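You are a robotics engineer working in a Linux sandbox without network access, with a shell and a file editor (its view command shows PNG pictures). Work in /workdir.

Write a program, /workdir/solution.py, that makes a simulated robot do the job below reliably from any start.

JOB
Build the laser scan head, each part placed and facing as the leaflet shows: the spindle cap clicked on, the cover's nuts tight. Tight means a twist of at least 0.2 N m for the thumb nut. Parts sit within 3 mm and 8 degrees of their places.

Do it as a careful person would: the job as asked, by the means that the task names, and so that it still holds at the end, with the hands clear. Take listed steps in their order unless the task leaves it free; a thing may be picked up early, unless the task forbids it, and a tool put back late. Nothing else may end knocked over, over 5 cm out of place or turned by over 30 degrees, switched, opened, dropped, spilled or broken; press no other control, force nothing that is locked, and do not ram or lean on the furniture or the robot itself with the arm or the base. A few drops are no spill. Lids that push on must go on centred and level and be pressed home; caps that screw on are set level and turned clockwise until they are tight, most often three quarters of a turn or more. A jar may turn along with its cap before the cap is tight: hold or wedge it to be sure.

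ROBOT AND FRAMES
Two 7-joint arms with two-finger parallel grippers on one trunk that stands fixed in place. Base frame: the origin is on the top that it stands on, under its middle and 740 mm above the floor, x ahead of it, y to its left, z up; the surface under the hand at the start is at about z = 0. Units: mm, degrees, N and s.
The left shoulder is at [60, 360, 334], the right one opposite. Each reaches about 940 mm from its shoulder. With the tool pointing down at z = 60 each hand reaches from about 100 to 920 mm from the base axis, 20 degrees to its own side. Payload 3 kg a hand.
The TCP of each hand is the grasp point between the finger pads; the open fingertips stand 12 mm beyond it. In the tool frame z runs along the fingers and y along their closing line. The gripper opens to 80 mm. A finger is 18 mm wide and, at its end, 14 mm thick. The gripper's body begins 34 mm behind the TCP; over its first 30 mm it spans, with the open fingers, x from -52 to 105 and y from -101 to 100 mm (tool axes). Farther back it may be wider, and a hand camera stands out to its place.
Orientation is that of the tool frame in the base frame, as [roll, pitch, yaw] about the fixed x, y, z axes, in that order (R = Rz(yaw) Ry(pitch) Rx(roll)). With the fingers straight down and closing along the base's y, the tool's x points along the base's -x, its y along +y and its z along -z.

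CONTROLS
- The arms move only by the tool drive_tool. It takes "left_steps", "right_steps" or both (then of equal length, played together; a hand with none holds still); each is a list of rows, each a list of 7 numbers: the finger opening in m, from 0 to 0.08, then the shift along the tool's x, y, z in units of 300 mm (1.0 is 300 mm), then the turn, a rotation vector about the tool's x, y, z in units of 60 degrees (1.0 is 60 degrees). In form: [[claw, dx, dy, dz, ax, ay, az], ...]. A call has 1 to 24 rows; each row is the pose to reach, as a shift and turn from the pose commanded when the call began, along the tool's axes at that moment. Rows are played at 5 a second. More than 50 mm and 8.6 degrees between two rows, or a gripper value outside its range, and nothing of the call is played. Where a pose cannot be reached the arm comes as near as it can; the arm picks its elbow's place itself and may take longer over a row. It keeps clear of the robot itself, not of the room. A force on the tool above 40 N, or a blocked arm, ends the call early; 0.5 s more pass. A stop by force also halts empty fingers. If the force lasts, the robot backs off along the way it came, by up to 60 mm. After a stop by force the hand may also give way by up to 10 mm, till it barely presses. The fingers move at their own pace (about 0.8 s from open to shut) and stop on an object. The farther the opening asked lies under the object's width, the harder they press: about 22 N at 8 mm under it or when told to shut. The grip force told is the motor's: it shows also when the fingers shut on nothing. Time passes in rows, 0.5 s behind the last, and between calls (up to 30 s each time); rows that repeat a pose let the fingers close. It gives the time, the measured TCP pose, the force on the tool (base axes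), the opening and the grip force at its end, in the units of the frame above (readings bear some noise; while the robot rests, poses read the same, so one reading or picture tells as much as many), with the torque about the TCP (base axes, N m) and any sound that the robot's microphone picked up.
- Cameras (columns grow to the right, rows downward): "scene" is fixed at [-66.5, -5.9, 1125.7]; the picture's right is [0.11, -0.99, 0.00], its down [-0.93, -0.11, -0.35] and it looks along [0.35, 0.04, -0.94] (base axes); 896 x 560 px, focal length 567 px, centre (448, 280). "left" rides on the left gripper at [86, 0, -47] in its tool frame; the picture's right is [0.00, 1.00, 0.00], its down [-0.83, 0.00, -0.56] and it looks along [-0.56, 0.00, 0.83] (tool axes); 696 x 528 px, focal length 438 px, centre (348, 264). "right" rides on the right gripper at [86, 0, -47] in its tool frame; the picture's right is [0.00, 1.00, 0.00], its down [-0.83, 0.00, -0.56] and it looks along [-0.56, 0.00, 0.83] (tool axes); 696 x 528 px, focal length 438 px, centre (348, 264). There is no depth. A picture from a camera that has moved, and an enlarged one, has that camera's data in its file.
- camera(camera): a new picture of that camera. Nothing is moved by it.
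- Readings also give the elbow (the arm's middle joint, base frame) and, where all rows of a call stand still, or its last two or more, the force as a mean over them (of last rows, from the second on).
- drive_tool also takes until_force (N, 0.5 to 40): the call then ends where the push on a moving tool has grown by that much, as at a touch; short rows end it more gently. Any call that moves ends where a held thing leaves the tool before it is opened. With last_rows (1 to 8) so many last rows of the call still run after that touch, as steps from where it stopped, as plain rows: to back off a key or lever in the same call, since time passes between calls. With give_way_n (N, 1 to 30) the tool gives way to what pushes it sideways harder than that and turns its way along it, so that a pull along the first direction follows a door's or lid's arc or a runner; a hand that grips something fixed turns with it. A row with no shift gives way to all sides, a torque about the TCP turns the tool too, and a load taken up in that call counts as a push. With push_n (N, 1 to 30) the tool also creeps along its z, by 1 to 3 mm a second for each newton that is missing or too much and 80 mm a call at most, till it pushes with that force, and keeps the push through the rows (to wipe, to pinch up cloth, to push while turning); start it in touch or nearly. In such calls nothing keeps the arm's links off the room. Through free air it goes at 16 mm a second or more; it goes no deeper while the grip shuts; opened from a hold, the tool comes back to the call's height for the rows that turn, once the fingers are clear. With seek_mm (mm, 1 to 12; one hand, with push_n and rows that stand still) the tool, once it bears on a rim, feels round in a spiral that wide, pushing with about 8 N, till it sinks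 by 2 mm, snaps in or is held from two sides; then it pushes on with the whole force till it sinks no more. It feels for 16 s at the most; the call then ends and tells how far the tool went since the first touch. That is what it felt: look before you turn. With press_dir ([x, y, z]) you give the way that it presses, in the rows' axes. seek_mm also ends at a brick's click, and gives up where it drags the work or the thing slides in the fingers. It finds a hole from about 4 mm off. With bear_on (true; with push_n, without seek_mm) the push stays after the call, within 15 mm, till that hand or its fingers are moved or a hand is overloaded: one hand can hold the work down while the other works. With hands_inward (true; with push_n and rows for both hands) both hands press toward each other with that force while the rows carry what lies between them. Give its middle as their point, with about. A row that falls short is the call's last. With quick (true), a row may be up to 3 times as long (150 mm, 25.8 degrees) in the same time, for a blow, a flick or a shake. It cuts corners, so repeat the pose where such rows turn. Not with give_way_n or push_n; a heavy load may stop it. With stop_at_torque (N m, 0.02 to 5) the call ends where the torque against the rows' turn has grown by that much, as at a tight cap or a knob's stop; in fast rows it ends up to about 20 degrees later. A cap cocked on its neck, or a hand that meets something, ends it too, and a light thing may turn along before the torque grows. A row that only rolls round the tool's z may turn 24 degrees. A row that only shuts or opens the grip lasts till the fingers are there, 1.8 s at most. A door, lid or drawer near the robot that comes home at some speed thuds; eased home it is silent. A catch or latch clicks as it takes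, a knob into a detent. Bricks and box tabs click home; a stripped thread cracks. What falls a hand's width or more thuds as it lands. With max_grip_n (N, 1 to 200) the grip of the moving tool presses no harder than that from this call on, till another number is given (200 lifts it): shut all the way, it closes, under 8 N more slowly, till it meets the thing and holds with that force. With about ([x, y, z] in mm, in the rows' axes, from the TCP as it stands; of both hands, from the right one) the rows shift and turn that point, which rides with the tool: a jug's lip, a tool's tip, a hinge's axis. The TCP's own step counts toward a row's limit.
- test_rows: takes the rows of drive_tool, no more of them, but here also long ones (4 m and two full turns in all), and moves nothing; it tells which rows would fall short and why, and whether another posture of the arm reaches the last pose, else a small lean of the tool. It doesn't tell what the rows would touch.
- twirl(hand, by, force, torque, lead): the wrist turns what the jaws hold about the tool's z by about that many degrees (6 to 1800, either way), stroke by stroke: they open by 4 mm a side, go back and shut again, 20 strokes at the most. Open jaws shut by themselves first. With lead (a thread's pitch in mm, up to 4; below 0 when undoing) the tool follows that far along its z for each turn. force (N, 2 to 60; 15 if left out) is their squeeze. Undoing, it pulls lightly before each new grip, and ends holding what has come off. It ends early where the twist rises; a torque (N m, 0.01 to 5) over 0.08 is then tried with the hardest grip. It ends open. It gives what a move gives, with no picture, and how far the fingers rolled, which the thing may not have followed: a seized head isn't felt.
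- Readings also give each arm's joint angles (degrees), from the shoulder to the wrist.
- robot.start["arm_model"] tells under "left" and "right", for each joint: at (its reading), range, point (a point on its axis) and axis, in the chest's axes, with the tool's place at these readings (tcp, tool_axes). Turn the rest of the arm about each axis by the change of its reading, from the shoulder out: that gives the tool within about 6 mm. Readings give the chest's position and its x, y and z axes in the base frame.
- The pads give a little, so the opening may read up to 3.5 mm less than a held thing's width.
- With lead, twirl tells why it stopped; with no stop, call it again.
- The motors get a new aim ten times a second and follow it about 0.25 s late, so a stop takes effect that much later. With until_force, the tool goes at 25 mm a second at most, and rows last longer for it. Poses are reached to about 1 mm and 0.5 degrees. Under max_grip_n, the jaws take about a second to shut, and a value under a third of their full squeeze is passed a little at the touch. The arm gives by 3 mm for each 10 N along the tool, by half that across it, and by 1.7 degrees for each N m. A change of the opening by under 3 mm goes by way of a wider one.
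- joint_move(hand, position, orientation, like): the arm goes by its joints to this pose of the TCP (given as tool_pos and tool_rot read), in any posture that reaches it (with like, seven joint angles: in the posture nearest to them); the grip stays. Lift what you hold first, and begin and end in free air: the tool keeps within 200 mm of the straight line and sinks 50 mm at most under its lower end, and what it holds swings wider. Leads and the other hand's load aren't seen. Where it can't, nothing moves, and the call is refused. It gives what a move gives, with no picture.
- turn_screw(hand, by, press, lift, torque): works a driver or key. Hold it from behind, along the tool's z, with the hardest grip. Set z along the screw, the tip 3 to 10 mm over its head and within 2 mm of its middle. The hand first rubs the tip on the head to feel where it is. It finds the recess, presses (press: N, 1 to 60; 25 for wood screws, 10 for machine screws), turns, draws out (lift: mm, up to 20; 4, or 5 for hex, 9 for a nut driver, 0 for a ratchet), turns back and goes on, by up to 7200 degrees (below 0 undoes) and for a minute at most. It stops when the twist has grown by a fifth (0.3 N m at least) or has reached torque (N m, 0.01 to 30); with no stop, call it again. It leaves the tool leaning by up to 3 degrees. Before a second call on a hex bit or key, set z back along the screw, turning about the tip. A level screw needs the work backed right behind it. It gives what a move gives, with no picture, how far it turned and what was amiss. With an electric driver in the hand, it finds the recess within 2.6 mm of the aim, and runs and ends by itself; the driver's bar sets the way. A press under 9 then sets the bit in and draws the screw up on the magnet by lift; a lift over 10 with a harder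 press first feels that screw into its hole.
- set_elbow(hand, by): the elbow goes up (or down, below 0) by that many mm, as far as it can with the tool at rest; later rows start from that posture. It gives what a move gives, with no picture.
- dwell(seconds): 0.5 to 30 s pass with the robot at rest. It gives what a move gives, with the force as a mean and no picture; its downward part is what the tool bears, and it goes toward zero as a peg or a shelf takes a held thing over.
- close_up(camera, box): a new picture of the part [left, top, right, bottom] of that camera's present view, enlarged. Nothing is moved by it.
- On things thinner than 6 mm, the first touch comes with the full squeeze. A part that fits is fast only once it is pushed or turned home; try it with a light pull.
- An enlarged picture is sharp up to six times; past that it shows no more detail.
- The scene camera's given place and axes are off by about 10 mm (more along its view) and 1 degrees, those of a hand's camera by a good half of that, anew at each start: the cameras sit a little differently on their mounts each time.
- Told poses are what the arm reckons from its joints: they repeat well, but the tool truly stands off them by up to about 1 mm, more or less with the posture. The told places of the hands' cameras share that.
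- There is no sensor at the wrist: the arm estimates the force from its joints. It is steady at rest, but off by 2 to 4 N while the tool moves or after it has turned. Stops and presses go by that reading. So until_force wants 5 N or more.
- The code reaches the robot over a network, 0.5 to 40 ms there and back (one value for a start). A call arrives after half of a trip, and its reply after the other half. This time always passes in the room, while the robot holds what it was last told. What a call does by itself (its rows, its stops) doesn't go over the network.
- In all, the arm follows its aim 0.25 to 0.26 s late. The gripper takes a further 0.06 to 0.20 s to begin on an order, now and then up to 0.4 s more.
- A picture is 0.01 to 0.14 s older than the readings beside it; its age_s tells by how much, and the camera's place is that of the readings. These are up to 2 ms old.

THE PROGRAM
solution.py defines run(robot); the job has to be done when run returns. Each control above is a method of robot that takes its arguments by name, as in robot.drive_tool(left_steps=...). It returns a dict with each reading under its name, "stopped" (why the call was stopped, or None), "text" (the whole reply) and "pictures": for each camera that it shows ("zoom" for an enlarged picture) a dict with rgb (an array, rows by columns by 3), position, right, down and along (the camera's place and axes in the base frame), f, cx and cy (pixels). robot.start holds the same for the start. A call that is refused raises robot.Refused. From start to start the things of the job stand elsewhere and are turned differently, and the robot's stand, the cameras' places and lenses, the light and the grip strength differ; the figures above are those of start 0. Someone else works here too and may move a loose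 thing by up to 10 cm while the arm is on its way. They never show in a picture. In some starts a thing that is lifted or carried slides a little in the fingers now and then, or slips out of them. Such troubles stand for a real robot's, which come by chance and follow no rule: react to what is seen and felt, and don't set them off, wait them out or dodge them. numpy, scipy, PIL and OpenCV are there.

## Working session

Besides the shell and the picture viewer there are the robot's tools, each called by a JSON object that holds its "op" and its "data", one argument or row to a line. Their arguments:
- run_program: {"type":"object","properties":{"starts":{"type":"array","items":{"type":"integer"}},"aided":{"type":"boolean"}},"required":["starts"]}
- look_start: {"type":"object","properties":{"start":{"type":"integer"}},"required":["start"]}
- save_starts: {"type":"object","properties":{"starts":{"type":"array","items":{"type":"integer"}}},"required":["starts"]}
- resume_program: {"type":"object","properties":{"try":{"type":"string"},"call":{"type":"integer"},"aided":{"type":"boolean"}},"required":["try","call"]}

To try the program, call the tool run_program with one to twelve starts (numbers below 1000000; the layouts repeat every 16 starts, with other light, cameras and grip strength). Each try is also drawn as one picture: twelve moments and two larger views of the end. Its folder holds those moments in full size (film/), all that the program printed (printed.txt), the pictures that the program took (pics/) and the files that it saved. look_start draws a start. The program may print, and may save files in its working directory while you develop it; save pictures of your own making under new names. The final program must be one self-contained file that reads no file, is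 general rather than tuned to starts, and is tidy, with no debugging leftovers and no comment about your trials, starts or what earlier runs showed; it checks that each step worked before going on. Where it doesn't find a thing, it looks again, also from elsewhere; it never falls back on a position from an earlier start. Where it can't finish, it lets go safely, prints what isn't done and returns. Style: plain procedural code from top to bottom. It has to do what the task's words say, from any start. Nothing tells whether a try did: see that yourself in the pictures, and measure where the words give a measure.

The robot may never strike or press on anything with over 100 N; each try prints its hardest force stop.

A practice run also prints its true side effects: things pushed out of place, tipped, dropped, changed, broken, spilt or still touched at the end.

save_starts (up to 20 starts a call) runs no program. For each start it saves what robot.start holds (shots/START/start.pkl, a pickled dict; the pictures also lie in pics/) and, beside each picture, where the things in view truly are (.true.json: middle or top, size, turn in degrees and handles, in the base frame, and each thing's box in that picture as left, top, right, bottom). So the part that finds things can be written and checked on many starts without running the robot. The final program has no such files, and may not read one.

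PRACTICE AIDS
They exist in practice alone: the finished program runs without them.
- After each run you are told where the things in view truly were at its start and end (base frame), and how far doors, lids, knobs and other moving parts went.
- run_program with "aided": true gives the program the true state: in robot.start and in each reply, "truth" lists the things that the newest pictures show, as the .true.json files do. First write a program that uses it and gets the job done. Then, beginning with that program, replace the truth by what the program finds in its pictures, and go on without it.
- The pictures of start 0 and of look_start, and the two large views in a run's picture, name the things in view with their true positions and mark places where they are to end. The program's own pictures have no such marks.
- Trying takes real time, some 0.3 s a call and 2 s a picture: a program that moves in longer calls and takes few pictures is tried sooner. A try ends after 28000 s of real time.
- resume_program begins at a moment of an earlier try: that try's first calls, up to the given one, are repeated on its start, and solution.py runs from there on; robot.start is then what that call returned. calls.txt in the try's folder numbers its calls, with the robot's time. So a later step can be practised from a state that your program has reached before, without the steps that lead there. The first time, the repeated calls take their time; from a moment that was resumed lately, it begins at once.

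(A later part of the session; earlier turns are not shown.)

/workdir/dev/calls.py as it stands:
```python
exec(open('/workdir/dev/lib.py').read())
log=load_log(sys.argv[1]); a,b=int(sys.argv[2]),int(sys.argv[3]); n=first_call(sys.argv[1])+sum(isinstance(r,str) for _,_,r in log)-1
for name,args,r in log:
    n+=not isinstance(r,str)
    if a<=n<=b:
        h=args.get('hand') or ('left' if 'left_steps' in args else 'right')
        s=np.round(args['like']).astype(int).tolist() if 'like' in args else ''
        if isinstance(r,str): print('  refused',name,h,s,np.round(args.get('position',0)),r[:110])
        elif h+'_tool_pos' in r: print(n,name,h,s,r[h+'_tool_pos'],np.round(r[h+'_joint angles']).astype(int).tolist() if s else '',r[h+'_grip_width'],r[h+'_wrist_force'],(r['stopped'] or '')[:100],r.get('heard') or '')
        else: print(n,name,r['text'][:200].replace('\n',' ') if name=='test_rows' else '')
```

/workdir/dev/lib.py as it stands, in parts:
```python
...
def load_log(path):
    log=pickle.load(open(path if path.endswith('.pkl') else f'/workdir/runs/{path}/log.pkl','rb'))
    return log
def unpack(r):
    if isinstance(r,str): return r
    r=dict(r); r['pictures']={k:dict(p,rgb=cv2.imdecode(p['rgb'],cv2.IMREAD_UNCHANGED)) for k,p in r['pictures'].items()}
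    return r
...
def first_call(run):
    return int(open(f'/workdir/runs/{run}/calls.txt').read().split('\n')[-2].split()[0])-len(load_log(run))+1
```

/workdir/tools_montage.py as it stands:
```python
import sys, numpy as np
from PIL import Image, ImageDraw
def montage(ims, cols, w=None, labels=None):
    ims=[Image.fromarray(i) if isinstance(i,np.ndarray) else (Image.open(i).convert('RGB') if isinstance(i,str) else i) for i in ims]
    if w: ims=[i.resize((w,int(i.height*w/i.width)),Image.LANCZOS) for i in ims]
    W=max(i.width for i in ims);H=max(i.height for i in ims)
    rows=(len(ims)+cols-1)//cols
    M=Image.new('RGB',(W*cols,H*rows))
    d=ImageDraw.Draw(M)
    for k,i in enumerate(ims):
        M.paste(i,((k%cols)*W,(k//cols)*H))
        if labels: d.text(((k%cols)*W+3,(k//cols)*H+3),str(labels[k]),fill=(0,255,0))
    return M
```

```bash
cd /workdir && for s in 49 55 62; do python dev/odd.py 027_start$s; done
```

```text
== 027_start49
corner m [79] PLAN corner mirror ('corner mirror', 'left', 'stand', 1.8, 26.0, 180, [19.0, 7.0, -0.0, 148.0, -0.0, 26.0, 25.0])
polygon  [190] SLID 0.11 0.8
polygon  [190] hold 0.8 [-0.43 0.48 3.86] [-0.04 0.42 0.11] off truth [-0.28 -0.87 1.13] yaw -0.6 tilt 0.5/1
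beam sen [227] PLAN beam sensor ('beam sensor', 'right', 'stand', 9.6, 22.0, 150, [48.0, 28.0, 29.0, 137.0, -10.0, -9.0, -20.0])
beam sen [230] REFUSED pick None
beam sen [230] PLAN beam sensor ('beam sensor', 'right', 'stand', 18.3, 22.0, 138, [23.0, 49.0, 60.0, 140.0, 28.0, -30.0, -72.0])
beam sen [234] find again beam sensor 184 0.72 off truth [-1.22 -2.96 -0.16] yaw 9.3 tilt 0.0/0
beam sen [235] PLAN beam sensor ('beam sensor', 'left', 'stand', 12.5, 22.0, 130, [50.0, 8.0, 13.0, 158.0, -7.0, 65.0, -0.0])
beam sen [244] PLAN beam sensor ('beam sensor', 'right', 'stand', 18.1, 22.0, 138, [82.0, 24.0, 1.0, 126.0, 131.0, 16.0, -146.0])
beam sen [254] find again beam sensor 336 0.41 off truth [ 5.27 -21.47 0.12] yaw 86.7 tilt 0.0/0
beam sen [289] leads beam sensor [(373, [135.0, 254.0]), (-173, [386.0, -200.0]), (-172, [434.0, 66.0]), (-163, [282.0, 297.0]), (-158, [115.0, 12.0]), (-212, 
beam sen [301] lies beam sensor 697 0.85 [0. 0. 1.] off truth [-0.04 -0.72 0.76] yaw -0.3 tilt 0.2/0
beam sen [301] lies beam sensor 640 0.83 [ 0. -0. -1.] off truth [ 0.07 -0.73 33.75] yaw -0.3 tilt 179.8/0
beam sen [301] lies beam sensor 538 0.62 [-0. 0. -1.] off truth [ 0.07 -0.73 33.74] yaw 179.6 tilt 179.8/0
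beam sen [301] PLAN beam sensor ('beam sensor', 'right', 'stand', 17.8, 22.0, 138, [82.0, 24.0, 1.0, 126.0, 132.0, 15.0, -147.0])
beam sen [305] find again beam sensor 34 0.51 off truth [-1.36 -4.53 1.19] yaw 13.6 tilt 0.0/0
beam sen [306] PLAN beam sensor ('beam sensor', 'right', 'stand', 8.6, 22.0, 150, [33.0, 32.0, 43.0, 136.0, -0.0, -2.0, -47.0])
beam sen [311] find again beam sensor 137 0.36 off truth [-1.39 -3.03 1.15] yaw 16.8 tilt 0.0/0
beam sen [345] leads beam sensor [(621, [135.0, 254.0]), (-161, [386.0, -200.0]), (-144, [432.0, 60.0]), (-121, [135.0, 6.0]), (-163, [290.0, 311.0]), (384, [4
beam sen [358] lies beam sensor 734 0.85 [0. 0. 1.] off truth [-0.19 -0.58 0.33] yaw -0.2 tilt 0.3/0
beam sen [358] lies beam sensor 731 0.84 [0. 0. 1.] off truth [-0.18 -0.58 0.34] yaw -0.2 tilt 0.3/0
beam sen [358] lies beam sensor 669 0.81 [ 0. -0. -1.] off truth [-0.07 -0.68 33.34] yaw -0.2 tilt 179.7/0
beam sen [358] PLAN beam sensor ('beam sensor', 'right', 'stand', 18.1, 22.0, 138, [82.0, 24.0, 1.0, 126.0, 132.0, 16.0, -147.0])
beam sen [362] find again beam sensor 157 0.76 off truth [-0.14 -2.35 0.15] yaw 2.7 tilt 0.0/0
beam sen [364] find again beam sensor 312 0.39 off truth [ 5.36 -21.79 0.15] yaw 86.9 tilt 0.0/0
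beam sen [398] leads beam sensor [(537, [135.0, 254.0]), (-126, [419.0, -195.0]), (-169, [432.0, 60.0]), (-159, [290.0, 309.0]), (-149, [132.0, 10.0]), (463, [
beam sen [411] lies beam sensor 709 0.75 [ 0. -0. 1.] off truth [-0.43 -0.24 -0.11] yaw -0.0 tilt 0.1/0
beam sen [411] lies beam sensor 706 0.75 [ 0. -0. 1.] off truth [-0.44 -0.25 -0.11] yaw 0.0 tilt 0.1/0
beam sen [411] lies beam sensor 662 0.71 [ 0. 0. -1.] off truth [-0.55 -0.28 32.88] yaw 0.1 tilt 179.8/0
beam sen [411] PLAN beam sensor ('beam sensor', 'right', 'stand', 18.5, 22.0, 138, [82.0, 24.0, 1.0, 126.0, 132.0, 16.0, -146.0])
beam sen [417] find again beam sensor 356 0.41 off truth [ 5.18 -21.51 -0.15] yaw 86.5 tilt 0.0/0
beam sen [451] leads beam sensor [(376, [135.0, 254.0]), (-165, [386.0, -200.0]), (-190, [412.0, 84.0]), (-164, [284.0, 300.0]), (-162, [115.0, 12.0]), (-206, 
beam sen [463] lies beam sensor 741 0.88 [0. 0. 1.] off truth [-0.38 -0.62 0.19] yaw -0.4 tilt 0.2/0
beam sen [463] lies beam sensor 740 0.88 [0. 0. 1.] off truth [-0.38 -0.62 0.19] yaw -0.4 tilt 0.2/0
beam sen [463] lies beam sensor 658 0.85 [ 0. -0. -1.] off truth [-0.24 -0.59 33.18] yaw -0.4 tilt 179.8/0
beam sen [463] PLAN beam sensor ('beam sensor', 'right', 'stand', 18.3, 22.0, 138, [82.0, 24.0, 1.0, 126.0, 132.0, 15.0, -147.0])
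beam sen [469] find again beam sensor 236 0.4 off truth [ 4.99 -21.85 0.09] yaw 85.7 tilt 0.0/0
beam sen [503] leads beam sensor [(589, [135.0, 255.0]), (-150, [404.0, -208.0]), (-156, [412.0, 84.0]), (-117, [135.0, 6.0]), (-166, [290.0, 311.0]), (-239, [
beam sen [516] lies beam sensor 695 0.84 [0. 0. 1.] off truth [-0.09 -0.55 0.7 ] yaw -0.2 tilt 0.2/0
beam sen [516] lies beam sensor 645 0.81 [ 0. -0. -1.] off truth [-0.01 -0.63 33.7 ] yaw -0.2 tilt 179.7/0
beam sen [516] lies beam sensor 523 0.61 [-0.01 0. -1. ] off truth [-0. -0.65 33.71] yaw 179.8 tilt 179.7/0
beam sen [516] PLAN beam sensor ('beam sensor', 'right', 'stand', 17.8, 22.0, 138, [82.0, 24.0, 1.0, 126.0, 132.0, 15.0, -146.0])
beam sen [522] find again beam sensor 97 0.44 off truth [ 3.87 -14.38 0.81] yaw 83.6 tilt 0.0/0
beam sen [556] leads beam sensor [(539, [135.0, 254.0]), (-111, [419.0, -195.0]), (-184, [405.0, 84.0]), (-166, [290.0, 309.0]), (-164, [132.0, 10.0]), (417, [
beam sen [569] lies beam sensor 701 0.68 [0. 0. 1.] off truth [-0.44 -0.58 0.06] yaw 0.0 tilt 0.2/0
beam sen [569] lies beam sensor 667 0.65 [ 0. -0. -1.] off truth [-0.41 -0.71 33.05] yaw 0.1 tilt 179.8/0
beam sen [569] lies beam sensor 579 0.48 [-0. -0. -1.] off truth [-0.47 -0.71 33. ] yaw -179.7 tilt 179.8/0
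beam sen [569] PLAN beam sensor ('beam sensor', 'right', 'stand', 18.3, 22.0, 138, [82.0, 24.0, 1.0, 126.0, 132.0, 16.0, -146.0])
beam sen [573] find again beam sensor 165 0.72 off truth [ 0.22 -3.54 -0.37] yaw 2.9 tilt 0.0/0
beam sen [575] find again beam sensor 378 0.39 off truth [ 5.35 -21.88 -0.37] yaw 87.0 tilt 0.0/0
beam sen [609] leads beam sensor [(390, [135.0, 254.0]), (-175, [386.0, -200.0]), (-187, [434.0, 69.0]), (-162, [282.0, 297.0]), (-135, [115.0, 12.0]), (-231, 
beam sen [621] lies beam sensor 721 0.85 [-0. 0. 1.] off truth [-0.19 -0.32 0.15] yaw -0.2 tilt 0.3/0
beam sen [621] lies beam sensor 664 0.82 [-0. -0. -1.] off truth [-0.05 -0.27 33.15] yaw -0.2 tilt 179.7/0
beam sen [621] lies beam sensor 558 0.62 [-0. 0. -1.] off truth [-0.04 -0.28 33.16] yaw 179.8 tilt 179.7/0
beam sen [621] PLAN beam sensor ('beam sensor', 'right', 'stand', 18.3, 22.0, 138, [82.0, 24.0, 1.0, 126.0, 132.0, 15.0, -147.0])
beam sen [627] find again beam sensor 212 0.35 off truth [ 4.79 -21.49 0.29] yaw 93.0 tilt 0.0/0
== 027_start55
corner m [76] PLAN corner mirror ('corner mirror', 'right', 'stand', 4.2, 26.0, 165, [56.0, 30.0, 20.0, 115.0, 8.0, 33.0, -82.0])
corner m [88] SLID 0.41 0.68
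corner m [88] hold 0.68 [-1.89 1.06 0.25] [-0.27 -0.84 3.17] off truth [-0.32 1.11 0.07] yaw 4.3 tilt 1.5/0
spindle  [267] leads spindle cap [(1076, [286.0, 140.0]), (-87, [429.0, 22.0]), (-63, [386.0, -90.0]), (-80, [462.0, 91.0]), (-58, [385.0, 44.0]), (-77, [400.0
spindle  [289] lies spindle cap 994 0.85 [0.01 0. 1. ] off truth [ 0.3 -0.41 0.16] yaw -0.9 tilt 0.4/0
spindle  [289] lies spindle cap 985 0.85 [-0.01 0. 1. ] off truth [ 0.31 -0.41 0.15] yaw -9.9 tilt 0.4/0
spindle  [289] lies spindle cap 984 0.85 [-0. -0.01 1. ] off truth [ 0.31 -0.41 0.15] yaw -9.9 tilt 0.4/0
sloped m [347] down True [-0.47 -0.37 6.04] [0.3, 0.4, 1.8] None
clear co [401] seated 0.84 [-0.94 0.48 -1.9 ] [ 0.17 0.66 -0.1 ] off truth [-0.36 0.41 -0.12] yaw -0.1 tilt 0.1/0
thumb nu [478] SLID 0.0 0.56
thumb nu [478] hold 0.56 [0.25 0.44 2.36] [-0.03 2.75 0. ] off truth [ 1.95 -0.96 1.95] yaw -7.9 tilt 2.9/1
thumb nu [480] hold 0.0 [0. 0. 0.] [ 0. -0. -0.] off truth [ 1.49 -1.48 2.2 ] yaw -7.9 tilt 0.3/3
thumb nu [484] SLID 0.48 0.73
thumb nu [484] hold 0.73 [-0.54 -0.55 0.96] [ 0.51 -3.55 0.1 ] off truth [0.58 0.22 1.97] yaw -7.9 tilt 3.6/3
== 027_start62
corner m [94] chassis 0.89 [ 0.33 2.17 -0.7 ] [0.26 0.14 0.28]
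beam sha [156] SLID 0.63 0.79
spindle  [183] PLAN spindle cap ('spindle cap', 'right', 'stand', 6.2, 20.0, 165, [74.0, 18.0, 10.0, 139.0, 14.0, 8.0, -34.0])
clear co [320] seated 0.9 [ 0.17 -0.18 -1.66] [-0.25 -0.6 0.41] off truth [ 0.43 -0.29 -0.2 ] yaw -1.0 tilt 0.1/0
thumb nu [320] PLAN thumb nut 1 ('thumb nut 1', 'right', 'stand', 2.2, 25.5, 180, [-9.0, 19.0, -0.0, 132.0, -0.0, 30.0, 4.0])
thumb nu [331] LOST thumb nut 1 0.0 stopped (right hand): the held thing left the tool; the commanded pose is now the measured one None
```

```bash
cd /workdir && tail -22 runs/027_start62/notes.txt | cut -c1-200; python dev/calls.py 027_start62 320 345 | cut -c1-220; echo; tail -32 runs/027_start55/notes.txt | cut -c1-200; cat runs/027_start53/printed.txt
```

```text
[290] chassis 0.86 [-0.3   0.13  0.1 ] [-0.17  0.04  0.16]
[290] seated 0.93 [-0.16  0.28  0.52] [-0.02 -0.01  0.01] off truth [ 0.73  0.31 -0.17] yaw -0.2 tilt 0.2/0
[290] PLAN clear cover ('clear cover', 'left', 'seat', 3.2, 16.0, 165, [75.0, 53.0, -1.0, 75.0, -1.0, 37.0, -173.0])
[294] find again clear cover 950 0.81 off truth [-0.06 -0.32  0.25] yaw -0.4 tilt 0.0/0
[296] find again clear cover 457 0.78 off truth [-0.02  0.01 -0.49] yaw -0.1 tilt 0.0/0
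[298] shut 16.0 of 16 42.0
[299] lifted 16.0 [-0.1, -0.6, -4.2] None
[305] chassis 0.82 [-0.47 -0.2  -0.64] [ 0.02 -0.07 -0.01]
[309] chassis 0.82 [ 0.54 -0.06  0.69] [-0.03 -0.11 -0.14]
[309] hold 0.94 [0.5  0.24 0.11] [-0.03  0.42  0.63] off truth [ 0.8  -0.49 -0.18] yaw -0.7 tilt 0.5/0
[311] chassis 0.82 [ 0.27 -0.32  0.36] [-0.01  0.04  0.01]
[315] chassis 0.81 [0.28 0.18 0.2 ] [-0.05 -0.15 -0.16]
[315] hold 0.95 [-0.29 -0.11  0.4 ] [-0.14  0.12  0.04] off truth [ 0.39 -0.44  0.56] yaw -0.2 tilt 0.3/0
[317] down False [-0.32 -0.18 -0.74] [0.8, -1.9, 1.0] None
[320] chassis 0.84 [-0.12  0.76 -0.06] [ 0.01 -0.06 -0.  ]
[320] seated 0.9 [ 0.17 -0.18 -1.66] [-0.25 -0.6   0.41] off truth [ 0.43 -0.29 -0.2 ] yaw -1.0 tilt 0.1/0
[320] PLAN thumb nut 1 ('thumb nut 1', 'right', 'stand', 2.2, 25.5, 180, [-9.0, 19.0, -0.0, 132.0, -0.0, 30.0, 4.0])
[324] find again thumb nut 1 933 0.7 off truth [-0.33  0.45  0.54] yaw -8.2 tilt 0.0/0
[326] find again thumb nut 1 988 0.69 off truth [-0.75  0.11  1.05] yaw -8.2 tilt 0.0/0
[328] shut 25.8 of 25.5 42.4
[329] lifted 25.8 [0.8, -1.2, -1.6] None
[331] LOST thumb nut 1 0.0 stopped (right hand): the held thing left the tool; the commanded pose is now the measured one None
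320 camera 
321 drive_tool right  [393.4, -122.8, 284.8]  36.7 [-1.1, 2.5, 0.1]  
322 joint_move right [-9, 19, 0, 132, 0, 30, 4] [581.9, -438.5, 107.0] [-7, 19, -1, 132, 1, 30, 3] 36.7 [0.1, 0.0, 2.0]  
323 test_rows every row is in reach
324 camera 
325 drive_tool right  [581.6, -437.3, 67.0]  36.7 [0.0, 0.0, -1.8]  
326 camera 
327 drive_tool right  [581.5, -438.1, 18.0]  36.7 [0.7, 0.1, 0.6]  
328 drive_tool right  [581.5, -438.1, 18.0]  25.8 [0.7, 0.1, 0.8]  
329 drive_tool right  [581.0, -437.8, 108.2]  25.8 [0.8, -1.2, -1.6]  
330 drive_tool right  [581.1, -437.8, 170.5]  0.0 [0.3, 0.5, -0.7]  thud
331 joint_move left [36, -18, -1, 118, -6, 86, -29] [243.5, -66.8, 172.1] [71, 6, -1, 135, -12, 51, -29] 23.8 [1.5, -2.0, -0.1] stopped (right hand): the held thing left the tool; the commanded pose is now the measured o
332 joint_move left [35, -18, -1, 118, -6, 87, -29] [432.6, 126.3, 462.9] [34, -18, 0, 118, -5, 86, -29] 23.8 [-0.8, -2.5, -1.7]  
333 joint_move left [0, -42, 0, 100, 0, 122, -29] [279.9, 360.0, 690.5] [0, -42, 0, 100, 0, 122, -29] 23.8 [1.6, 0.9, -3.9]  
334 drive_tool right  [581.0, -437.6, 169.9]  80.1 [-0.3, 0.3, -0.1]  
335 joint_move right [16, -37, 0, 143, -1, 89, -4] [348.2, -280.1, 384.5] [16, -37, 0, 143, -1, 88, -4] 80.1 [-0.1, -0.3, -0.9]  
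336 close_up 
337 close_up 
338 close_up 
339 close_up 
340 joint_move right [35, -49, 0, 157, 0, 57, -179] [341.4, -160.7, 384.8] [37, -49, -2, 157, -2, 57, -178] 80.1 [0.0, 0.5, -0.9]  
341 close_up 
342 close_up 
343 close_up 
344 close_up 
345 joint_move right [0, -42, 0, 100, 0, 122, -120] [280.1, -360.0, 690.8] [2, -42, -1, 100, 0, 122, -119] 80.1 [0.1, 0.0, -0.7]  

[401] chassis 0.81 [ 0.24 -0.06 -0.24] [-0.03 -0.06  0.04]
[401] seated 0.84 [-0.94  0.48 -1.9 ] [ 0.17  0.66 -0.1 ] off truth [-0.36  0.41 -0.12] yaw -0.1 tilt 0.1/0
[401] PLAN thumb nut 1 ('thumb nut 1', 'right', 'seat', 1.6, 25.5, 180, [-2.0, 7.0, 0.0, 150.0, 0.0, 23.0, -85.0])
[408] find again thumb nut 1 841 0.78 off truth [ 0.64 -0.09  0.5 ] yaw 6.3 tilt 0.0/0
[410] find again thumb nut 1 819 0.74 off truth [ 0.31 -0.32  1.04] yaw 8.8 tilt 0.0/0
[412] shut 24.5 of 25.5 34.9
[413] lifted 24.5 [-0.2, 0.4, -0.1] None
[416] chassis 0.82 [ 0.1  -0.18  0.32] [0.16 0.07 0.04]
[416] hold 0.71 [-0.85  0.04 -0.16] [-0.05  0.12 -0.06] off truth [1.51 0.17 0.9 ] yaw 6.1 tilt 0.2/0
[418] chassis 0.78 [ 0.14 -0.19  0.16] [-0.   -0.08  0.04]
[418] hold 0.76 [-0.46  0.21  0.19] [ 0.01  0.02 -0.11] off truth [ 0.87 -0.03  0.91] yaw 6.0 tilt 0.3/0
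[420] on stud -70 70 [0.67 0.2  5.98]
[450] stroke 1751 140  [-3.23 -0.5  -0.02] -0.07 24.5 None
[452] stroke 1890 140  [-3.03 -0.3  -0.02] 0.02 24.5 None
[454] stroke 2030 140  [-3.13 -0.5   0.28] -0.19 24.5 None
[457] stroke 2072 42  the torque grew by the amount asked; th [-3.13  0.7   0.08] 0.01 24.5 None
[460] stroke 2092 10  the torque grew by the amount asked; th [-2.13  2.2   0.08] -0.17 24.5 None
[463] chassis 0.72 [-1.82  0.82  0.1 ] [-0.08  0.13  0.06]
[463] seated 0.78 [ 0.04 -0.11  0.51] [0.17 0.48 1.38] off truth [ 1.86 -0.18  0.24] yaw -1.9 tilt 0.1/0
[463] PLAN thumb nut 2 ('thumb nut 2', 'left', 'seat', 1.7, 25.5, 180, [69.0, 26.0, -0.0, 119.0, -0.0, 35.0, -152.0])
[470] find again thumb nut 2 625 0.75 off truth [ 0.38 -0.31  0.58] yaw -8.1 tilt 0.0/0
[472] find again thumb nut 2 737 0.78 off truth [ 1.03 -0.43  1.07] yaw 8.5 tilt 0.0/0
[474] shut 25.9 of 25.5 35.1
[475] lifted 25.9 [1.1, 1.8, -0.2] None
[478] chassis 0.79 [ 0.1   0.41 -0.12] [-0.04 -0.16 -0.15]
[478] SLID 0.0 0.56
[478] hold 0.56 [0.25 0.44 2.36] [-0.03  2.75  0.  ] off truth [ 1.95 -0.96  1.95] yaw -7.9 tilt 2.9/1
[480] chassis 0.7 [0.05 0.22 0.22] [ 0.04 -0.02  0.04]
[480] hold 0.0 [0. 0. 0.] [ 0. -0. -0.] off truth [ 1.49 -1.48  2.2 ] yaw -7.9 tilt 0.3/3
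[484] SLID 0.48 0.73
[484] hold 0.73 [-0.54 -0.55  0.96] [ 0.51 -3.55  0.1 ] off truth [0.58 0.22 1.97] yaw -7.9 tilt 3.6/3
[486] stood False [ 0.3  -0.25  1.03] [-0.3, -0.4, 2.4]
```

```bash
cd /workdir && cat dev/lib.py dev/calls.py; for s in 50 51 52 56 57 60 63; do python dev/odd.py 027_start$s; done
```

```text
import pickle,sys,glob,time,json,os
sys.path.insert(0,'/workdir')
for f in sorted(glob.glob('/workdir/src/*.py')): exec(compile(open(f).read(),f,'exec'))
exec(open('/workdir/dev/notes.py').read())
from tools_montage import montage
np.set_printoptions(precision=2,suppress=True,linewidth=170)
def load_log(path):
    log=pickle.load(open(path if path.endswith('.pkl') else f'/workdir/runs/{path}/log.pkl','rb'))
    return log
def unpack(r):
    if isinstance(r,str): return r
    r=dict(r); r['pictures']={k:dict(p,rgb=cv2.imdecode(p['rgb'],cv2.IMREAD_UNCHANGED)) for k,p in r['pictures'].items()}
    return r
class Refused(Exception): pass
class Replay:
    Refused=Refused
    def __init__(s,log): s.log=log; s.k=1; s.start=unpack(log[0][2])
    def __getattr__(s,name):
        def control(**a):
            n,_,r=s.log[s.k]
            if n!=name: raise SystemExit(f'replay diverged at call {s.k}: {name} vs logged {n}')
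            s.k+=1
            if isinstance(r,str): raise Refused(r)
            return unpack(r)
        return control
def bare_cell(robot): return set_up(robot)
def log_views(log):
    """all views of a log: (call number, view)"""
    robot=Replay(log); cell=bare_cell(robot); out=[]
    while robot.k<len(log):
        n,a,r=log[robot.k]; k=robot.k
        if n=='close_up' and a['box'][:2]==[0,0] and all(l[0]=='close_up' for l in log[k:k+4]): v=take_sharp_view(cell,a['camera'])
        elif n=='camera' and a['camera']!='scene': v=take_view(cell,a['camera'])
        else:
            robot.k+=1
            if not isinstance(r,str) and 'left_tool_pos' in r: cell['readings']=r
            continue
        v['call']=k; out.append(v)
    return cell,out
OFF={'laser module':4.8,'beam sensor':2.8}
def truth_of(log):
    T={}
    for n,a,r in log:
        if isinstance(r,str): continue
        for t in r.get('truth') or []:
            kind=t['name'].replace('scan head ','')
            P=shift(t['centre'][0],t['centre'][1],0)@turn(z=t['yaw'])@shift(-OFF.get(kind,0))
            T[(kind,round(t['centre'][0]),round(t['centre'][1])) if kind=='thumb nut' else (kind,)]=(kind,P)
    return list(T.values())
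def u8(im): return np.clip(im+.5,0,255).astype(np.uint8)
def overlay(view,items,crop=None,scale=1,colour=(0,255,255),im=None):
    im=u8(view['image']) if im is None else im
    if scale!=1: im=cv2.resize(im,None,fx=scale,fy=scale,interpolation=cv2.INTER_CUBIC)
    allp=[]
    for model,P in items:
        s,px,n=edge_points(view,model,P); px=(px+.5)*scale-.5; allp.append(px)
        for p,k in zip(px,n):
            t=np.array([k[1],-k[0]])*1.2
            cv2.line(im,tuple(((p-t)*16).astype(int)),tuple(((p+t)*16).astype(int)),colour,1,cv2.LINE_AA,4)
    if crop and allp and len(allp[0]):
        a=allp[0]; lo=np.maximum(a.min(0)-crop,0).astype(int); hi=(a.max(0)+crop).astype(int); im=im[lo[1]:hi[1],lo[0]:hi[0]]
    return im
def six(x): return shift(*x[:3])@turn(*x[3:6])
SURVEYS=[0,1,2,3,4,5,7,9,11,12,13,14]
def survey(s):
    log=load_log(f'009_start{s}'); cell,V=log_views(log); T=truth_of(log)
    cell['mounts']=pickle.load(open('/workdir/dev/survey_mounts.pkl','rb'))[s]
    for v in V: v['camera']=v['told']@cell['mounts'][v['hand']]
    return cell,V,T
def views_of(run,ck,base=None):
    """views of a (resumed) log with the calibration of a checkpoint"""
    log=load_log(run); cell=restore(None,f'/workdir/runs/{ck}.pkl'); robot=Replay(log); cell['robot']=robot; out={}
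    cell['readings']=log[0][2]; base=first_call(run) if base is None else base
    while robot.k<len(log):
        n,a,r=log[robot.k]; k=robot.k
        if n=='close_up' and a['box'][:2]==[0,0] and all(l[0]=='close_up' for l in log[k:k+4]): v=take_sharp_view(cell,a['camera'])
        elif n=='camera' and a['camera']!='scene': v=take_view(cell,a['camera'])
        else:
            robot.k+=1
            if not isinstance(r,str) and 'left_tool_pos' in r: cell['readings']=r
            continue
        v['truth']=r.get('truth'); out[k+base]=v
    return cell,out
def first_call(run):
    return int(open(f'/workdir/runs/{run}/calls.txt').read().split('\n')[-2].split()[0])-len(load_log(run))+1
exec(open('/workdir/dev/lib.py').read())
log=load_log(sys.argv[1]); a,b=int(sys.argv[2]),int(sys.argv[3]); n=first_call(sys.argv[1])+sum(isinstance(r,str) for _,_,r in log)-1
for name,args,r in log:
    n+=not isinstance(r,str)
    if a<=n<=b:
        h=args.get('hand') or ('left' if 'left_steps' in args else 'right')
        s=np.round(args['like']).astype(int).tolist() if 'like' in args else ''
        if isinstance(r,str): print('  refused',name,h,s,np.round(args.get('position',0)),r[:110])
        elif h+'_tool_pos' in r: print(n,name,h,s,r[h+'_tool_pos'],np.round(r[h+'_joint angles']).astype(int).tolist() if s else '',r[h+'_grip_width'],r[h+'_wrist_force'],(r['stopped'] or '')[:100],r.get('heard') or '')
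        else: print(n,name,r['text'][:200].replace('\n',' ') if name=='test_rows' else '')
== 027_start50
beam sha [141] PLAN beam shaper ('beam shaper', 'right', 'stand', 5.2, 14.0, 165, [72.0, 14.0, 6.0, 135.0, 13.0, 43.0, -146.0])
beam sen [220] PLAN beam sensor ('beam sensor', 'right', 'stand', 4.4, 22.0, 180, [27.0, 27.0, 59.0, 136.0, -41.0, 37.0, -147.0])
scan len [297] chassis 0.81 [-1.03 -2.51 0.35] [-0.15 -0.04 0.2 ]
clear co [308] find again clear cover 1855 0.86 off truth [-0.56 -2.1 0.17] yaw 0.1 tilt 0.1/0
clear co [310] find again clear cover 1561 0.79 off truth [ 1.59 -2.86 -0.3 ] yaw 0.1 tilt 0.0/0
clear co [323] hold 0.94 [ 2.47 0.08 -0.55] [ 0.12 0.14 -0.51] off truth [ 0.05 -0.93 0.87] yaw 0.9 tilt 0.5/1
thumb nu [389] PLAN thumb nut 2 ('thumb nut 2', 'right', 'stand', 4.9, 25.5, 165, [-16.0, 22.0, 10.0, 126.0, 17.0, 38.0, -121.0])
thumb nu [416] find again thumb nut 2 1064 0.73 off truth [-1.77 -0.89 0.85] yaw -4.4 tilt 0.0/0
== 027_start51
corner m [77] PLAN corner mirror ('corner mirror', 'right', 'stand', 1.7, 26.0, 180, [75.0, 7.0, 0.0, 147.0, -0.0, 26.0, 62.0])
slit pla [131] PLAN slit plate ('slit plate', 'right', 'stand', 4.7, 14.0, 165, [71.0, 20.0, 11.0, 132.0, 17.0, 16.0, -49.0])
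slit pla [143] hold 0.28 [-0.09 -0.05 -0.07] [-0.01 -0.01 0.01] off truth [-0.01 0.23 1. ] yaw 0.1 tilt 0.0/0
beam sha [166] PLAN beam shaper ('beam shaper', 'right', 'stand', 2.3, 14.0, 180, [76.0, -4.0, 0.0, 163.0, -0.0, 21.0, -87.0])
spindle  [246] seated 0.75 [0.38 0.39 1.77] [ 0.35 0.23 -0.05] off truth [ 0.26 -0.2 -1.94] yaw -5.7 tilt 0.1/0
beam sen [258] hold 0.32 [0.32 0.02 0.49] [ 0.08 -0.14 0.1 ] off truth [0.72 0.16 0.78] yaw -0.0 tilt 0.3/0
beam sen [265] seated 0.84 [-0.14 -0.25 1.94] [-1.28 -0.03 0.09] off truth [-0.02 0.79 0.09] yaw -0.6 tilt 0.1/0
clear co [336] seated 0.74 [-1.84 -0.08 -3.24] [0.75 1.32 0.25] off truth [ 0.36 -1.07 0.15] yaw -0.5 tilt 0.0/0
clear co [402] leads clear cover [(-800, [150.0, -86.0]), (-666, [197.0, -277.0]), (-350, [406.0, 727.0]), (-645, [285.0, -211.0]), (-571, [373.0, -205.0]), (-
clear co [422] lies clear cover 2132 0.74 [ 0. -0.02 1. ] off truth [-0.24 -0.84 0.33] yaw -0.1 tilt 1.3/0
clear co [422] lies clear cover 2129 0.74 [ 0. -0.02 1. ] off truth [-0.24 -0.84 0.33] yaw -0.1 tilt 1.4/0
clear co [422] lies clear cover 2126 0.74 [ 0. -0.02 1. ] off truth [-0.24 -0.84 0.33] yaw -0.1 tilt 1.4/0
clear co [442] lies clear cover 2156 0.73 [ 0. -0.04 1. ] off truth [-0.29 -0.85 0.34] yaw -0.2 tilt 2.2/0
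clear co [442] lies clear cover 2129 0.73 [-0. 0.04 1. ] off truth [-0.29 -0.85 0.33] yaw -0.2 tilt 2.2/0
clear co [442] lies clear cover 2150 0.72 [ 0. -0.01 1. ] off truth [-0.05 -0.85 0.3 ] yaw -0.2 tilt 0.7/0
== 027_start52
slit pla [123] PLAN slit plate ('slit plate', 'right', 'stand', 2.0, 14.0, 180, [50.0, 40.0, 0.0, 92.0, -0.0, 48.0, 70.0])
slit pla [158] down True [ 0.29 -0.03 6.62] [-0.4, -0.9, -0.2] None
polygon  [196] SLID 0.18 0.83
polygon  [196] hold 0.83 [ 0.12 -0.21 2.68] [0.09 0.72 0.11] off truth [-0.54 0.26 0.81] yaw -0.1 tilt 0.9/1
beam sen [243] down True [ 0.24 -0.25 6.33] [-0.4, -1.6, 1.4] None
clear co [317] seated 0.78 [ 0.87 0.22 -2.01] [ 0. -0.81 -0.04] off truth [0.28 0.01 0.03] yaw 0.2 tilt 0.1/0
== 027_start56
collimat [110] SLID 0.51 0.89
collimat [110] hold 0.89 [-0.52 -0.18 0.06] [ 0.15 4.34 -0.02] off truth [-1.17 -0.35 1.09] yaw 0.0 tilt 4.6/5
collimat [112] SLID 0.71 0.88
collimat [112] hold 0.88 [-1.26 0.13 1.23] [0.05 2.6 0.09] off truth [ 0.28 0.49 -0.47] yaw -0.1 tilt 2.7/0
spindle  [181] PLAN spindle cap ('spindle cap', 'left', 'stand', 15.0, 20.0, 130, [-40.0, 9.0, -0.0, 158.0, -0.0, 63.0, -0.0])
spindle  [207] find again spindle cap 215 0.9 off truth [-2.08 -3.78 0.71] yaw 5.7 tilt 0.0/1
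spindle  [215] find again spindle cap -497 0.0 off truth [-16.28 -78.78 0.71] yaw 4.2 tilt 0.0/0
spindle  [251] leads spindle cap [(854, [386.0, 465.0]), (-11, [342.0, 520.0]), (-67, [426.0, -64.0]), (-39, [228.0, 344.0]), (-111, [489.0, 22.0]), (-67, [153
spindle  [273] lies spindle cap 998 0.89 [0. 0. 1.] off truth [-0.66 0.52 0.09] yaw 10.6 tilt 0.2/0
spindle  [273] lies spindle cap 995 0.89 [ 0. -0. 1.] off truth [-0.66 0.52 0.08] yaw 10.6 tilt 0.2/0
spindle  [273] lies spindle cap 999 0.89 [-0. 0. 1.] off truth [-0.67 0.52 0.09] yaw 1.8 tilt 0.2/0
beam sen [310] SLID 0.24 0.72
sloped m [337] down True [ 0.13 -0.36 6.24] [-0.3, 0.5, 1.0] None
clear co [395] seated 0.84 [-2.46 -0.94 -2.02] [-0.04 1.36 0.19] off truth [0.52 1.42 0.17] yaw -0.1 tilt 0.1/0
clear co [430] leads clear cover [(-330, [449.0, 30.0]), (-519, [386.0, -59.0]), (-680, [395.0, -175.0]), (-554, [146.0, -52.0]), (-545, [146.0, -49.0]), (-502
clear co [450] lies clear cover 1963 0.77 [-0. -0.01 1. ] off truth [0.08 0.1 0.39] yaw -0.0 tilt 0.7/0
clear co [450] lies clear cover 1965 0.76 [-0. -0.01 1. ] off truth [0.08 0.1 0.39] yaw -0.0 tilt 0.7/0
clear co [450] lies clear cover 1962 0.76 [-0. -0.01 1. ] off truth [0.08 0.07 0.39] yaw -0.0 tilt 0.8/0
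clear co [470] lies clear cover 1952 0.76 [-0. 0. 1.] off truth [-0.02 0.28 0.22] yaw -0.0 tilt 0.1/0
clear co [470] lies clear cover 1951 0.76 [-0. 0. 1.] off truth [-0.02 0.28 0.22] yaw -0.0 tilt 0.1/0
clear co [470] lies clear cover 1932 0.76 [ 0. -0. 1.] off truth [-0.02 0.28 0.22] yaw -0.0 tilt 0.1/0
thumb nu [523] seated 0.73 [-0.7 -0.17 1.6 ] [ 0.17 -0.53 0.03] off truth [ 0.74 -0.9 -0.09] yaw 8.0 tilt 0.1/0
thumb nu [523] PLAN thumb nut 2 ('thumb nut 2', 'right', 'stand', 5.3, 25.5, 165, [32.0, 31.0, 8.0, 109.0, 10.0, 49.0, 46.0])
thumb nu [554] SLID 0.12 0.54
thumb nu [554] hold 0.54 [-1.29 -0.3 2.73] [0.01 0.04 0. ] off truth [ 0.36 -0.14 0.85] yaw -5.0 tilt 0.4/0
== 027_start57
laser mo [74] down True [-0.08 0.35 4.95] [0.9, -0.5, -2.0] None
beam sha [135] PLAN beam shaper ('beam shaper', 'right', 'stand', 2.1, 14.0, 180, [48.0, 36.0, 0.0, 99.0, 0.0, 45.0, 46.0])
== 027_start60
corner m [96] down True [ 0.13 -0.11 5.86] [0.9, 2.2, -1.9] None
slit pla [141] down True [ 0.49 -0.06 5.77] [0.2, 0.2, -2.9] None
beam sha [145] PLAN beam shaper ('beam shaper', 'right', 'stand', 6.7, 14.0, 165, [50.0, 75.0, 54.0, 49.0, -38.0, 76.0, -94.0])
clear co [326] seated 0.76 [-0.86 0.09 -2.48] [0.16 0.91 0.36] off truth [-0.3 -0.25 -0.11] yaw -0.2 tilt 0.1/0
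clear co [359] leads clear cover [(-720, [370.0, -198.0]), (-303, [703.0, 177.0]), (-607, [384.0, 42.0]), (-506, [702.0, -194.0]), (-349, [80.0, -27.0]), (-673
clear co [379] lies clear cover 2193 0.77 [ 0. -0.03 1. ] off truth [-0.34 0.28 0.3 ] yaw 0.2 tilt 1.5/0
clear co [379] lies clear cover 2199 0.76 [ 0. -0.02 1. ] off truth [-0.32 0.29 0.31] yaw 0.2 tilt 1.4/0
clear co [379] lies clear cover 2194 0.76 [-0. 0.02 1. ] off truth [-0.32 0.29 0.31] yaw 0.2 tilt 1.4/0
clear co [399] lies clear cover 2192 0.73 [-0. 0.03 1. ] off truth [-0.35 0.11 0.28] yaw 0.2 tilt 1.5/0
clear co [399] lies clear cover 2193 0.72 [-0. 0.03 1. ] off truth [-0.36 0.11 0.28] yaw 0.2 tilt 1.5/0
clear co [399] lies clear cover 2178 0.73 [ 0. -0.03 1. ] off truth [-0.35 0.11 0.28] yaw 0.2 tilt 1.5/0
thumb nu [459] PLAN thumb nut 2 ('thumb nut 2', 'left', 'stand', 9.3, 25.5, 150, [75.0, 22.0, 5.0, 125.0, 8.0, 62.0, -168.0])
== 027_start63
laser mo [71] hold 0.87 [-0.31 0.06 -0.57] [-0.02 0.16 0.1 ] off truth [1.83 0.9 0.41] yaw 0.3 tilt 0.1/0
corner m [78] PLAN corner mirror ('corner mirror', 'left', 'stand', 8.9, 26.0, 138, [-15.0, 4.0, 0.0, 156.0, -1.0, 62.0, -0.0])
collimat [116] PLAN collimator lens ('collimator lens', 'left', 'stand', 2.1, 14.0, 180, [49.0, 23.0, -0.0, 122.0, -0.0, 35.0, 85.0])
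slit pla [166] SLID 0.41 0.62
slit pla [166] hold 0.62 [ 4.31 -0.88 -5. ] [ 0.15 3.86 -0.6 ] off truth [5.48 6.01 3.89] yaw 0.6 tilt 3.8/0
slit pla [168] SLID 0.42 0.85
slit pla [168] hold 0.85 [-5.5 0.84 7.08] [-0.11 2.8 0.4 ] off truth [ 0.81 0.12 -0.75] yaw 0.2 tilt 3.1/4
spindle  [214] PLAN spindle cap ('spindle cap', 'right', 'stand', 6.1, 20.0, 165, [59.0, 31.0, 17.0, 117.0, 9.0, 25.0, -64.0])
spindle  [248] hold 0.0 [ 0. -0. -0.] [ 0. -0. -0.] off truth [0.01 0.45 0.53] yaw 9.1 tilt 0.1/0
spindle  [291] leads spindle cap [(1011, [380.0, 140.0]), (-110, [385.0, -92.0]), (-137, [314.0, 39.0]), (-92, [429.0, -125.0]), (-22, [472.0, 298.0]), (-85, [
spindle  [313] lies spindle cap 974 0.85 [-0. 0. 1.] off truth [1.66 0.62 0.46] yaw -1.8 tilt 0.2/0
spindle  [313] lies spindle cap 964 0.85 [0. 0.01 1. ] off truth [1.66 0.58 0.46] yaw 1.1 tilt 0.4/0
spindle  [313] lies spindle cap 962 0.85 [-0. -0.01 1. ] off truth [1.66 0.58 0.46] yaw 1.2 tilt 0.3/0
beam sen [355] hold 0.7 [ 0.08 -0.12 -0.21] [ 0.1 -0.01 -0.14] off truth [ 1.83 1.03 -0.25] yaw 0.6 tilt 0.3/0
clear co [429] hold 0.95 [-0.28 -0.09 -0.05] [-0.07 0.06 0.04] off truth [1.82 0.77 0.39] yaw 0.4 tilt 0.2/0
clear co [434] seated 0.85 [-0.06 0.1 -2. ] [ 0.38 0.69 -0.28] off truth [ 1.91 1.3 -0.32] yaw 0.4 tilt 0.2/0
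thumb nu [440] find again thumb nut 1 922 0.75 off truth [-1.81 0.7 0.45] yaw -1.7 tilt 0.0/0
thumb nu [442] find again thumb nut 1 982 0.68 off truth [-2.03 0.16 0.95] yaw 4.6 tilt 0.0/0
thumb nu [491] leads thumb nut 1 [(1204, [514.0, -190.0]), (-62, [389.0, -91.0]), (-74, [335.0, 33.0]), (-249, [543.0, -275.0]), (-56, [191.0, -231.0]), (-98, 
thumb nu [514] lies thumb nut 1 927 0.66 [0. 0. 1.] off truth [1.94 0.63 0.32] yaw -7.8 tilt 0.2/0
thumb nu [514] lies thumb nut 1 934 0.65 [-0. -0. 1.] off truth [1.95 0.62 0.33] yaw -0.4 tilt 0.2/0
thumb nu [514] lies thumb nut 1 924 0.65 [-0. -0. 1.] off truth [1.97 0.64 0.35] yaw 6.8 tilt 0.1/0
thumb nu [523] find again thumb nut 1 -739 0.0 off truth [ 10.11 -14.97 0.71] yaw 1.8 tilt 0.0/0
thumb nu [558] leads thumb nut 1 [(1022, [518.0, -106.0]), (-72, [385.0, -93.0]), (-20, [193.0, -210.0]), (-110, [337.0, 33.0]), (-62, [69.0, 9.0]), (128, [408
thumb nu [581] lies thumb nut 1 932 0.69 [-0. 0. 1.] off truth [1.5 0.29 0.19] yaw 4.9 tilt 0.0/0
thumb nu [581] lies thumb nut 1 921 0.69 [ 0. -0. 1.] off truth [1.5 0.29 0.19] yaw 4.9 tilt 0.0/0
thumb nu [581] lies thumb nut 1 917 0.69 [-0. -0. 1.] off truth [1.5 0.29 0.19] yaw 4.9 tilt 0.0/0
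thumb nu [596] hold 0.71 [0.17 0.68 0.52] [-0.03 -0.11 0. ] off truth [0.22 1.72 0.49] yaw 5.5 tilt 0.2/0
thumb nu [598] hold 0.73 [-0.2 -0.69 -0.01] [-0.06 -0.06 0.01] off truth [-0.65 1.85 0.41] yaw 6.2 tilt 0.1/0
thumb nu [647] find again thumb nut 2 1038 0.72 off truth [-1.95 0.37 0.97] yaw 7.0 tilt 0.0/0
thumb nu [703] seated 0.69 [-0.48 0.6 1.76] [-0.09 -0.48 0.55] off truth [ 0.77 0.54 -0.11] yaw -4.6 tilt 0.1/0
```

```bash
cd /workdir && dmesg 2>/dev/null | tail -3 | cut -c1-200; grep -h -B1 -A3 "snap" runs/027_start5[0126]/notes.txt | grep -v chassis | cut -c1-170; cat > dev/v.py <<'E'
"""dev/v.py RUN call call ... : montage of the pictures at these calls"""
exec(open('/workdir/dev/lib.py').read())
ims=[]
for run,calls in zip(sys.argv[1::2],sys.argv[2::2]):
    log=load_log(run); n=first_call(run)+sum(isinstance(r,str) for _,_,r in log)-1; want=[int(c) for c in calls.split(',')]
    for name,a,r in log:
        n+=not isinstance(r,str)
        if n in want and not isinstance(r,str):
            for k,p in unpack(r)['pictures'].items():
                im=np.ascontiguousarray(cv2.resize(p['rgb'],(696,528))); cv2.putText(im,f'{run} {n} {k}',(5,20),0,.6,(0,255,0),2); ims.append(im)
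while len(ims)%2: ims.append(0*ims[0])
cv2.imwrite('/workdir/v.png',np.vstack([np.hstack(ims[i:i+2]) for i in range(0,len(ims),2)])[...,::-1])
E
python dev/v.py 027_start49 254,234 027_start55 480 027_start63 248
```

```text
[215] hold 0.75 [ 0.08  0.31 -0.1 ] [-0.09 -0.15  0.01] off truth [ 0.48  0.72 -0.49] yaw 4.7 tilt 0.2/0
[217] down True [-0.19  0.17 -0.3 ] [-1.9, -1.6, 0.3] snap
[220] seated 0.8 [0.06 0.04 0.87] [-0.36  0.33 -0.2 ] off truth [0.75 0.82 0.01] yaw 4.8 tilt 0.2/0
[220] PLAN beam sensor ('beam sensor', 'right', 'stand', 4.4, 22.0, 180, [27.0, 27.0, 59.0, 136.0, -41.0, 37.0, -147.0])
--
[242] down True [ 0.38  0.17 -0.83] [-0.3, 0.1, 1.7] None
[243] down False [ 0.58  0.07 -3.13] [-3.0, -3.0, 23.3] snap
[246] seated 0.75 [0.38 0.39 1.77] [ 0.35  0.23 -0.05] off truth [ 0.26 -0.2  -1.94] yaw -5.7 tilt 0.1/0
[246] PLAN beam sensor ('beam sensor', 'right', 'seat', 4.2, 23.6, 180, [65.0, 21.0, 0.0, 124.0, -0.0, 34.0, -33.0])
--
[220] down True [-0.71 -0.22 -0.38] [-2.4, -0.1, 0.2] None
[221] down False [-0.91 -0.22 -1.78] [-9.1, 7.6, 24.8] snap
[224] seated 0.78 [ 0.15 -0.39 -0.06] [-0.35  0.15  0.04] off truth [ 1.01 -0.57 -0.18] yaw 4.2 tilt 0.1/0
[224] PLAN beam sensor ('beam sensor', 'right', 'seat', 4.0, 22.0, 165, [96.0, 18.0, -16.0, 134.0, -22.0, 23.0, -96.0])
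--
[289] down True [-0.28 -0.46 -0.28] [0.9, -0.9, 0.4] None
[290] down True [-0.28 -0.36 -0.28] [-2.1, 0.5, 0.8] snap
[293] seated 0.85 [-0.07 -0.    0.23] [0.37 0.26 0.03] off truth [0.76 0.17 0.18] yaw 9.5 tilt 0.2/0
[293] PLAN beam sensor ('beam sensor', 'right', 'seat', 5.2, 22.0, 165, [49.0, 71.0, 49.0, 53.0, -34.0, 79.0, -115.0])
```

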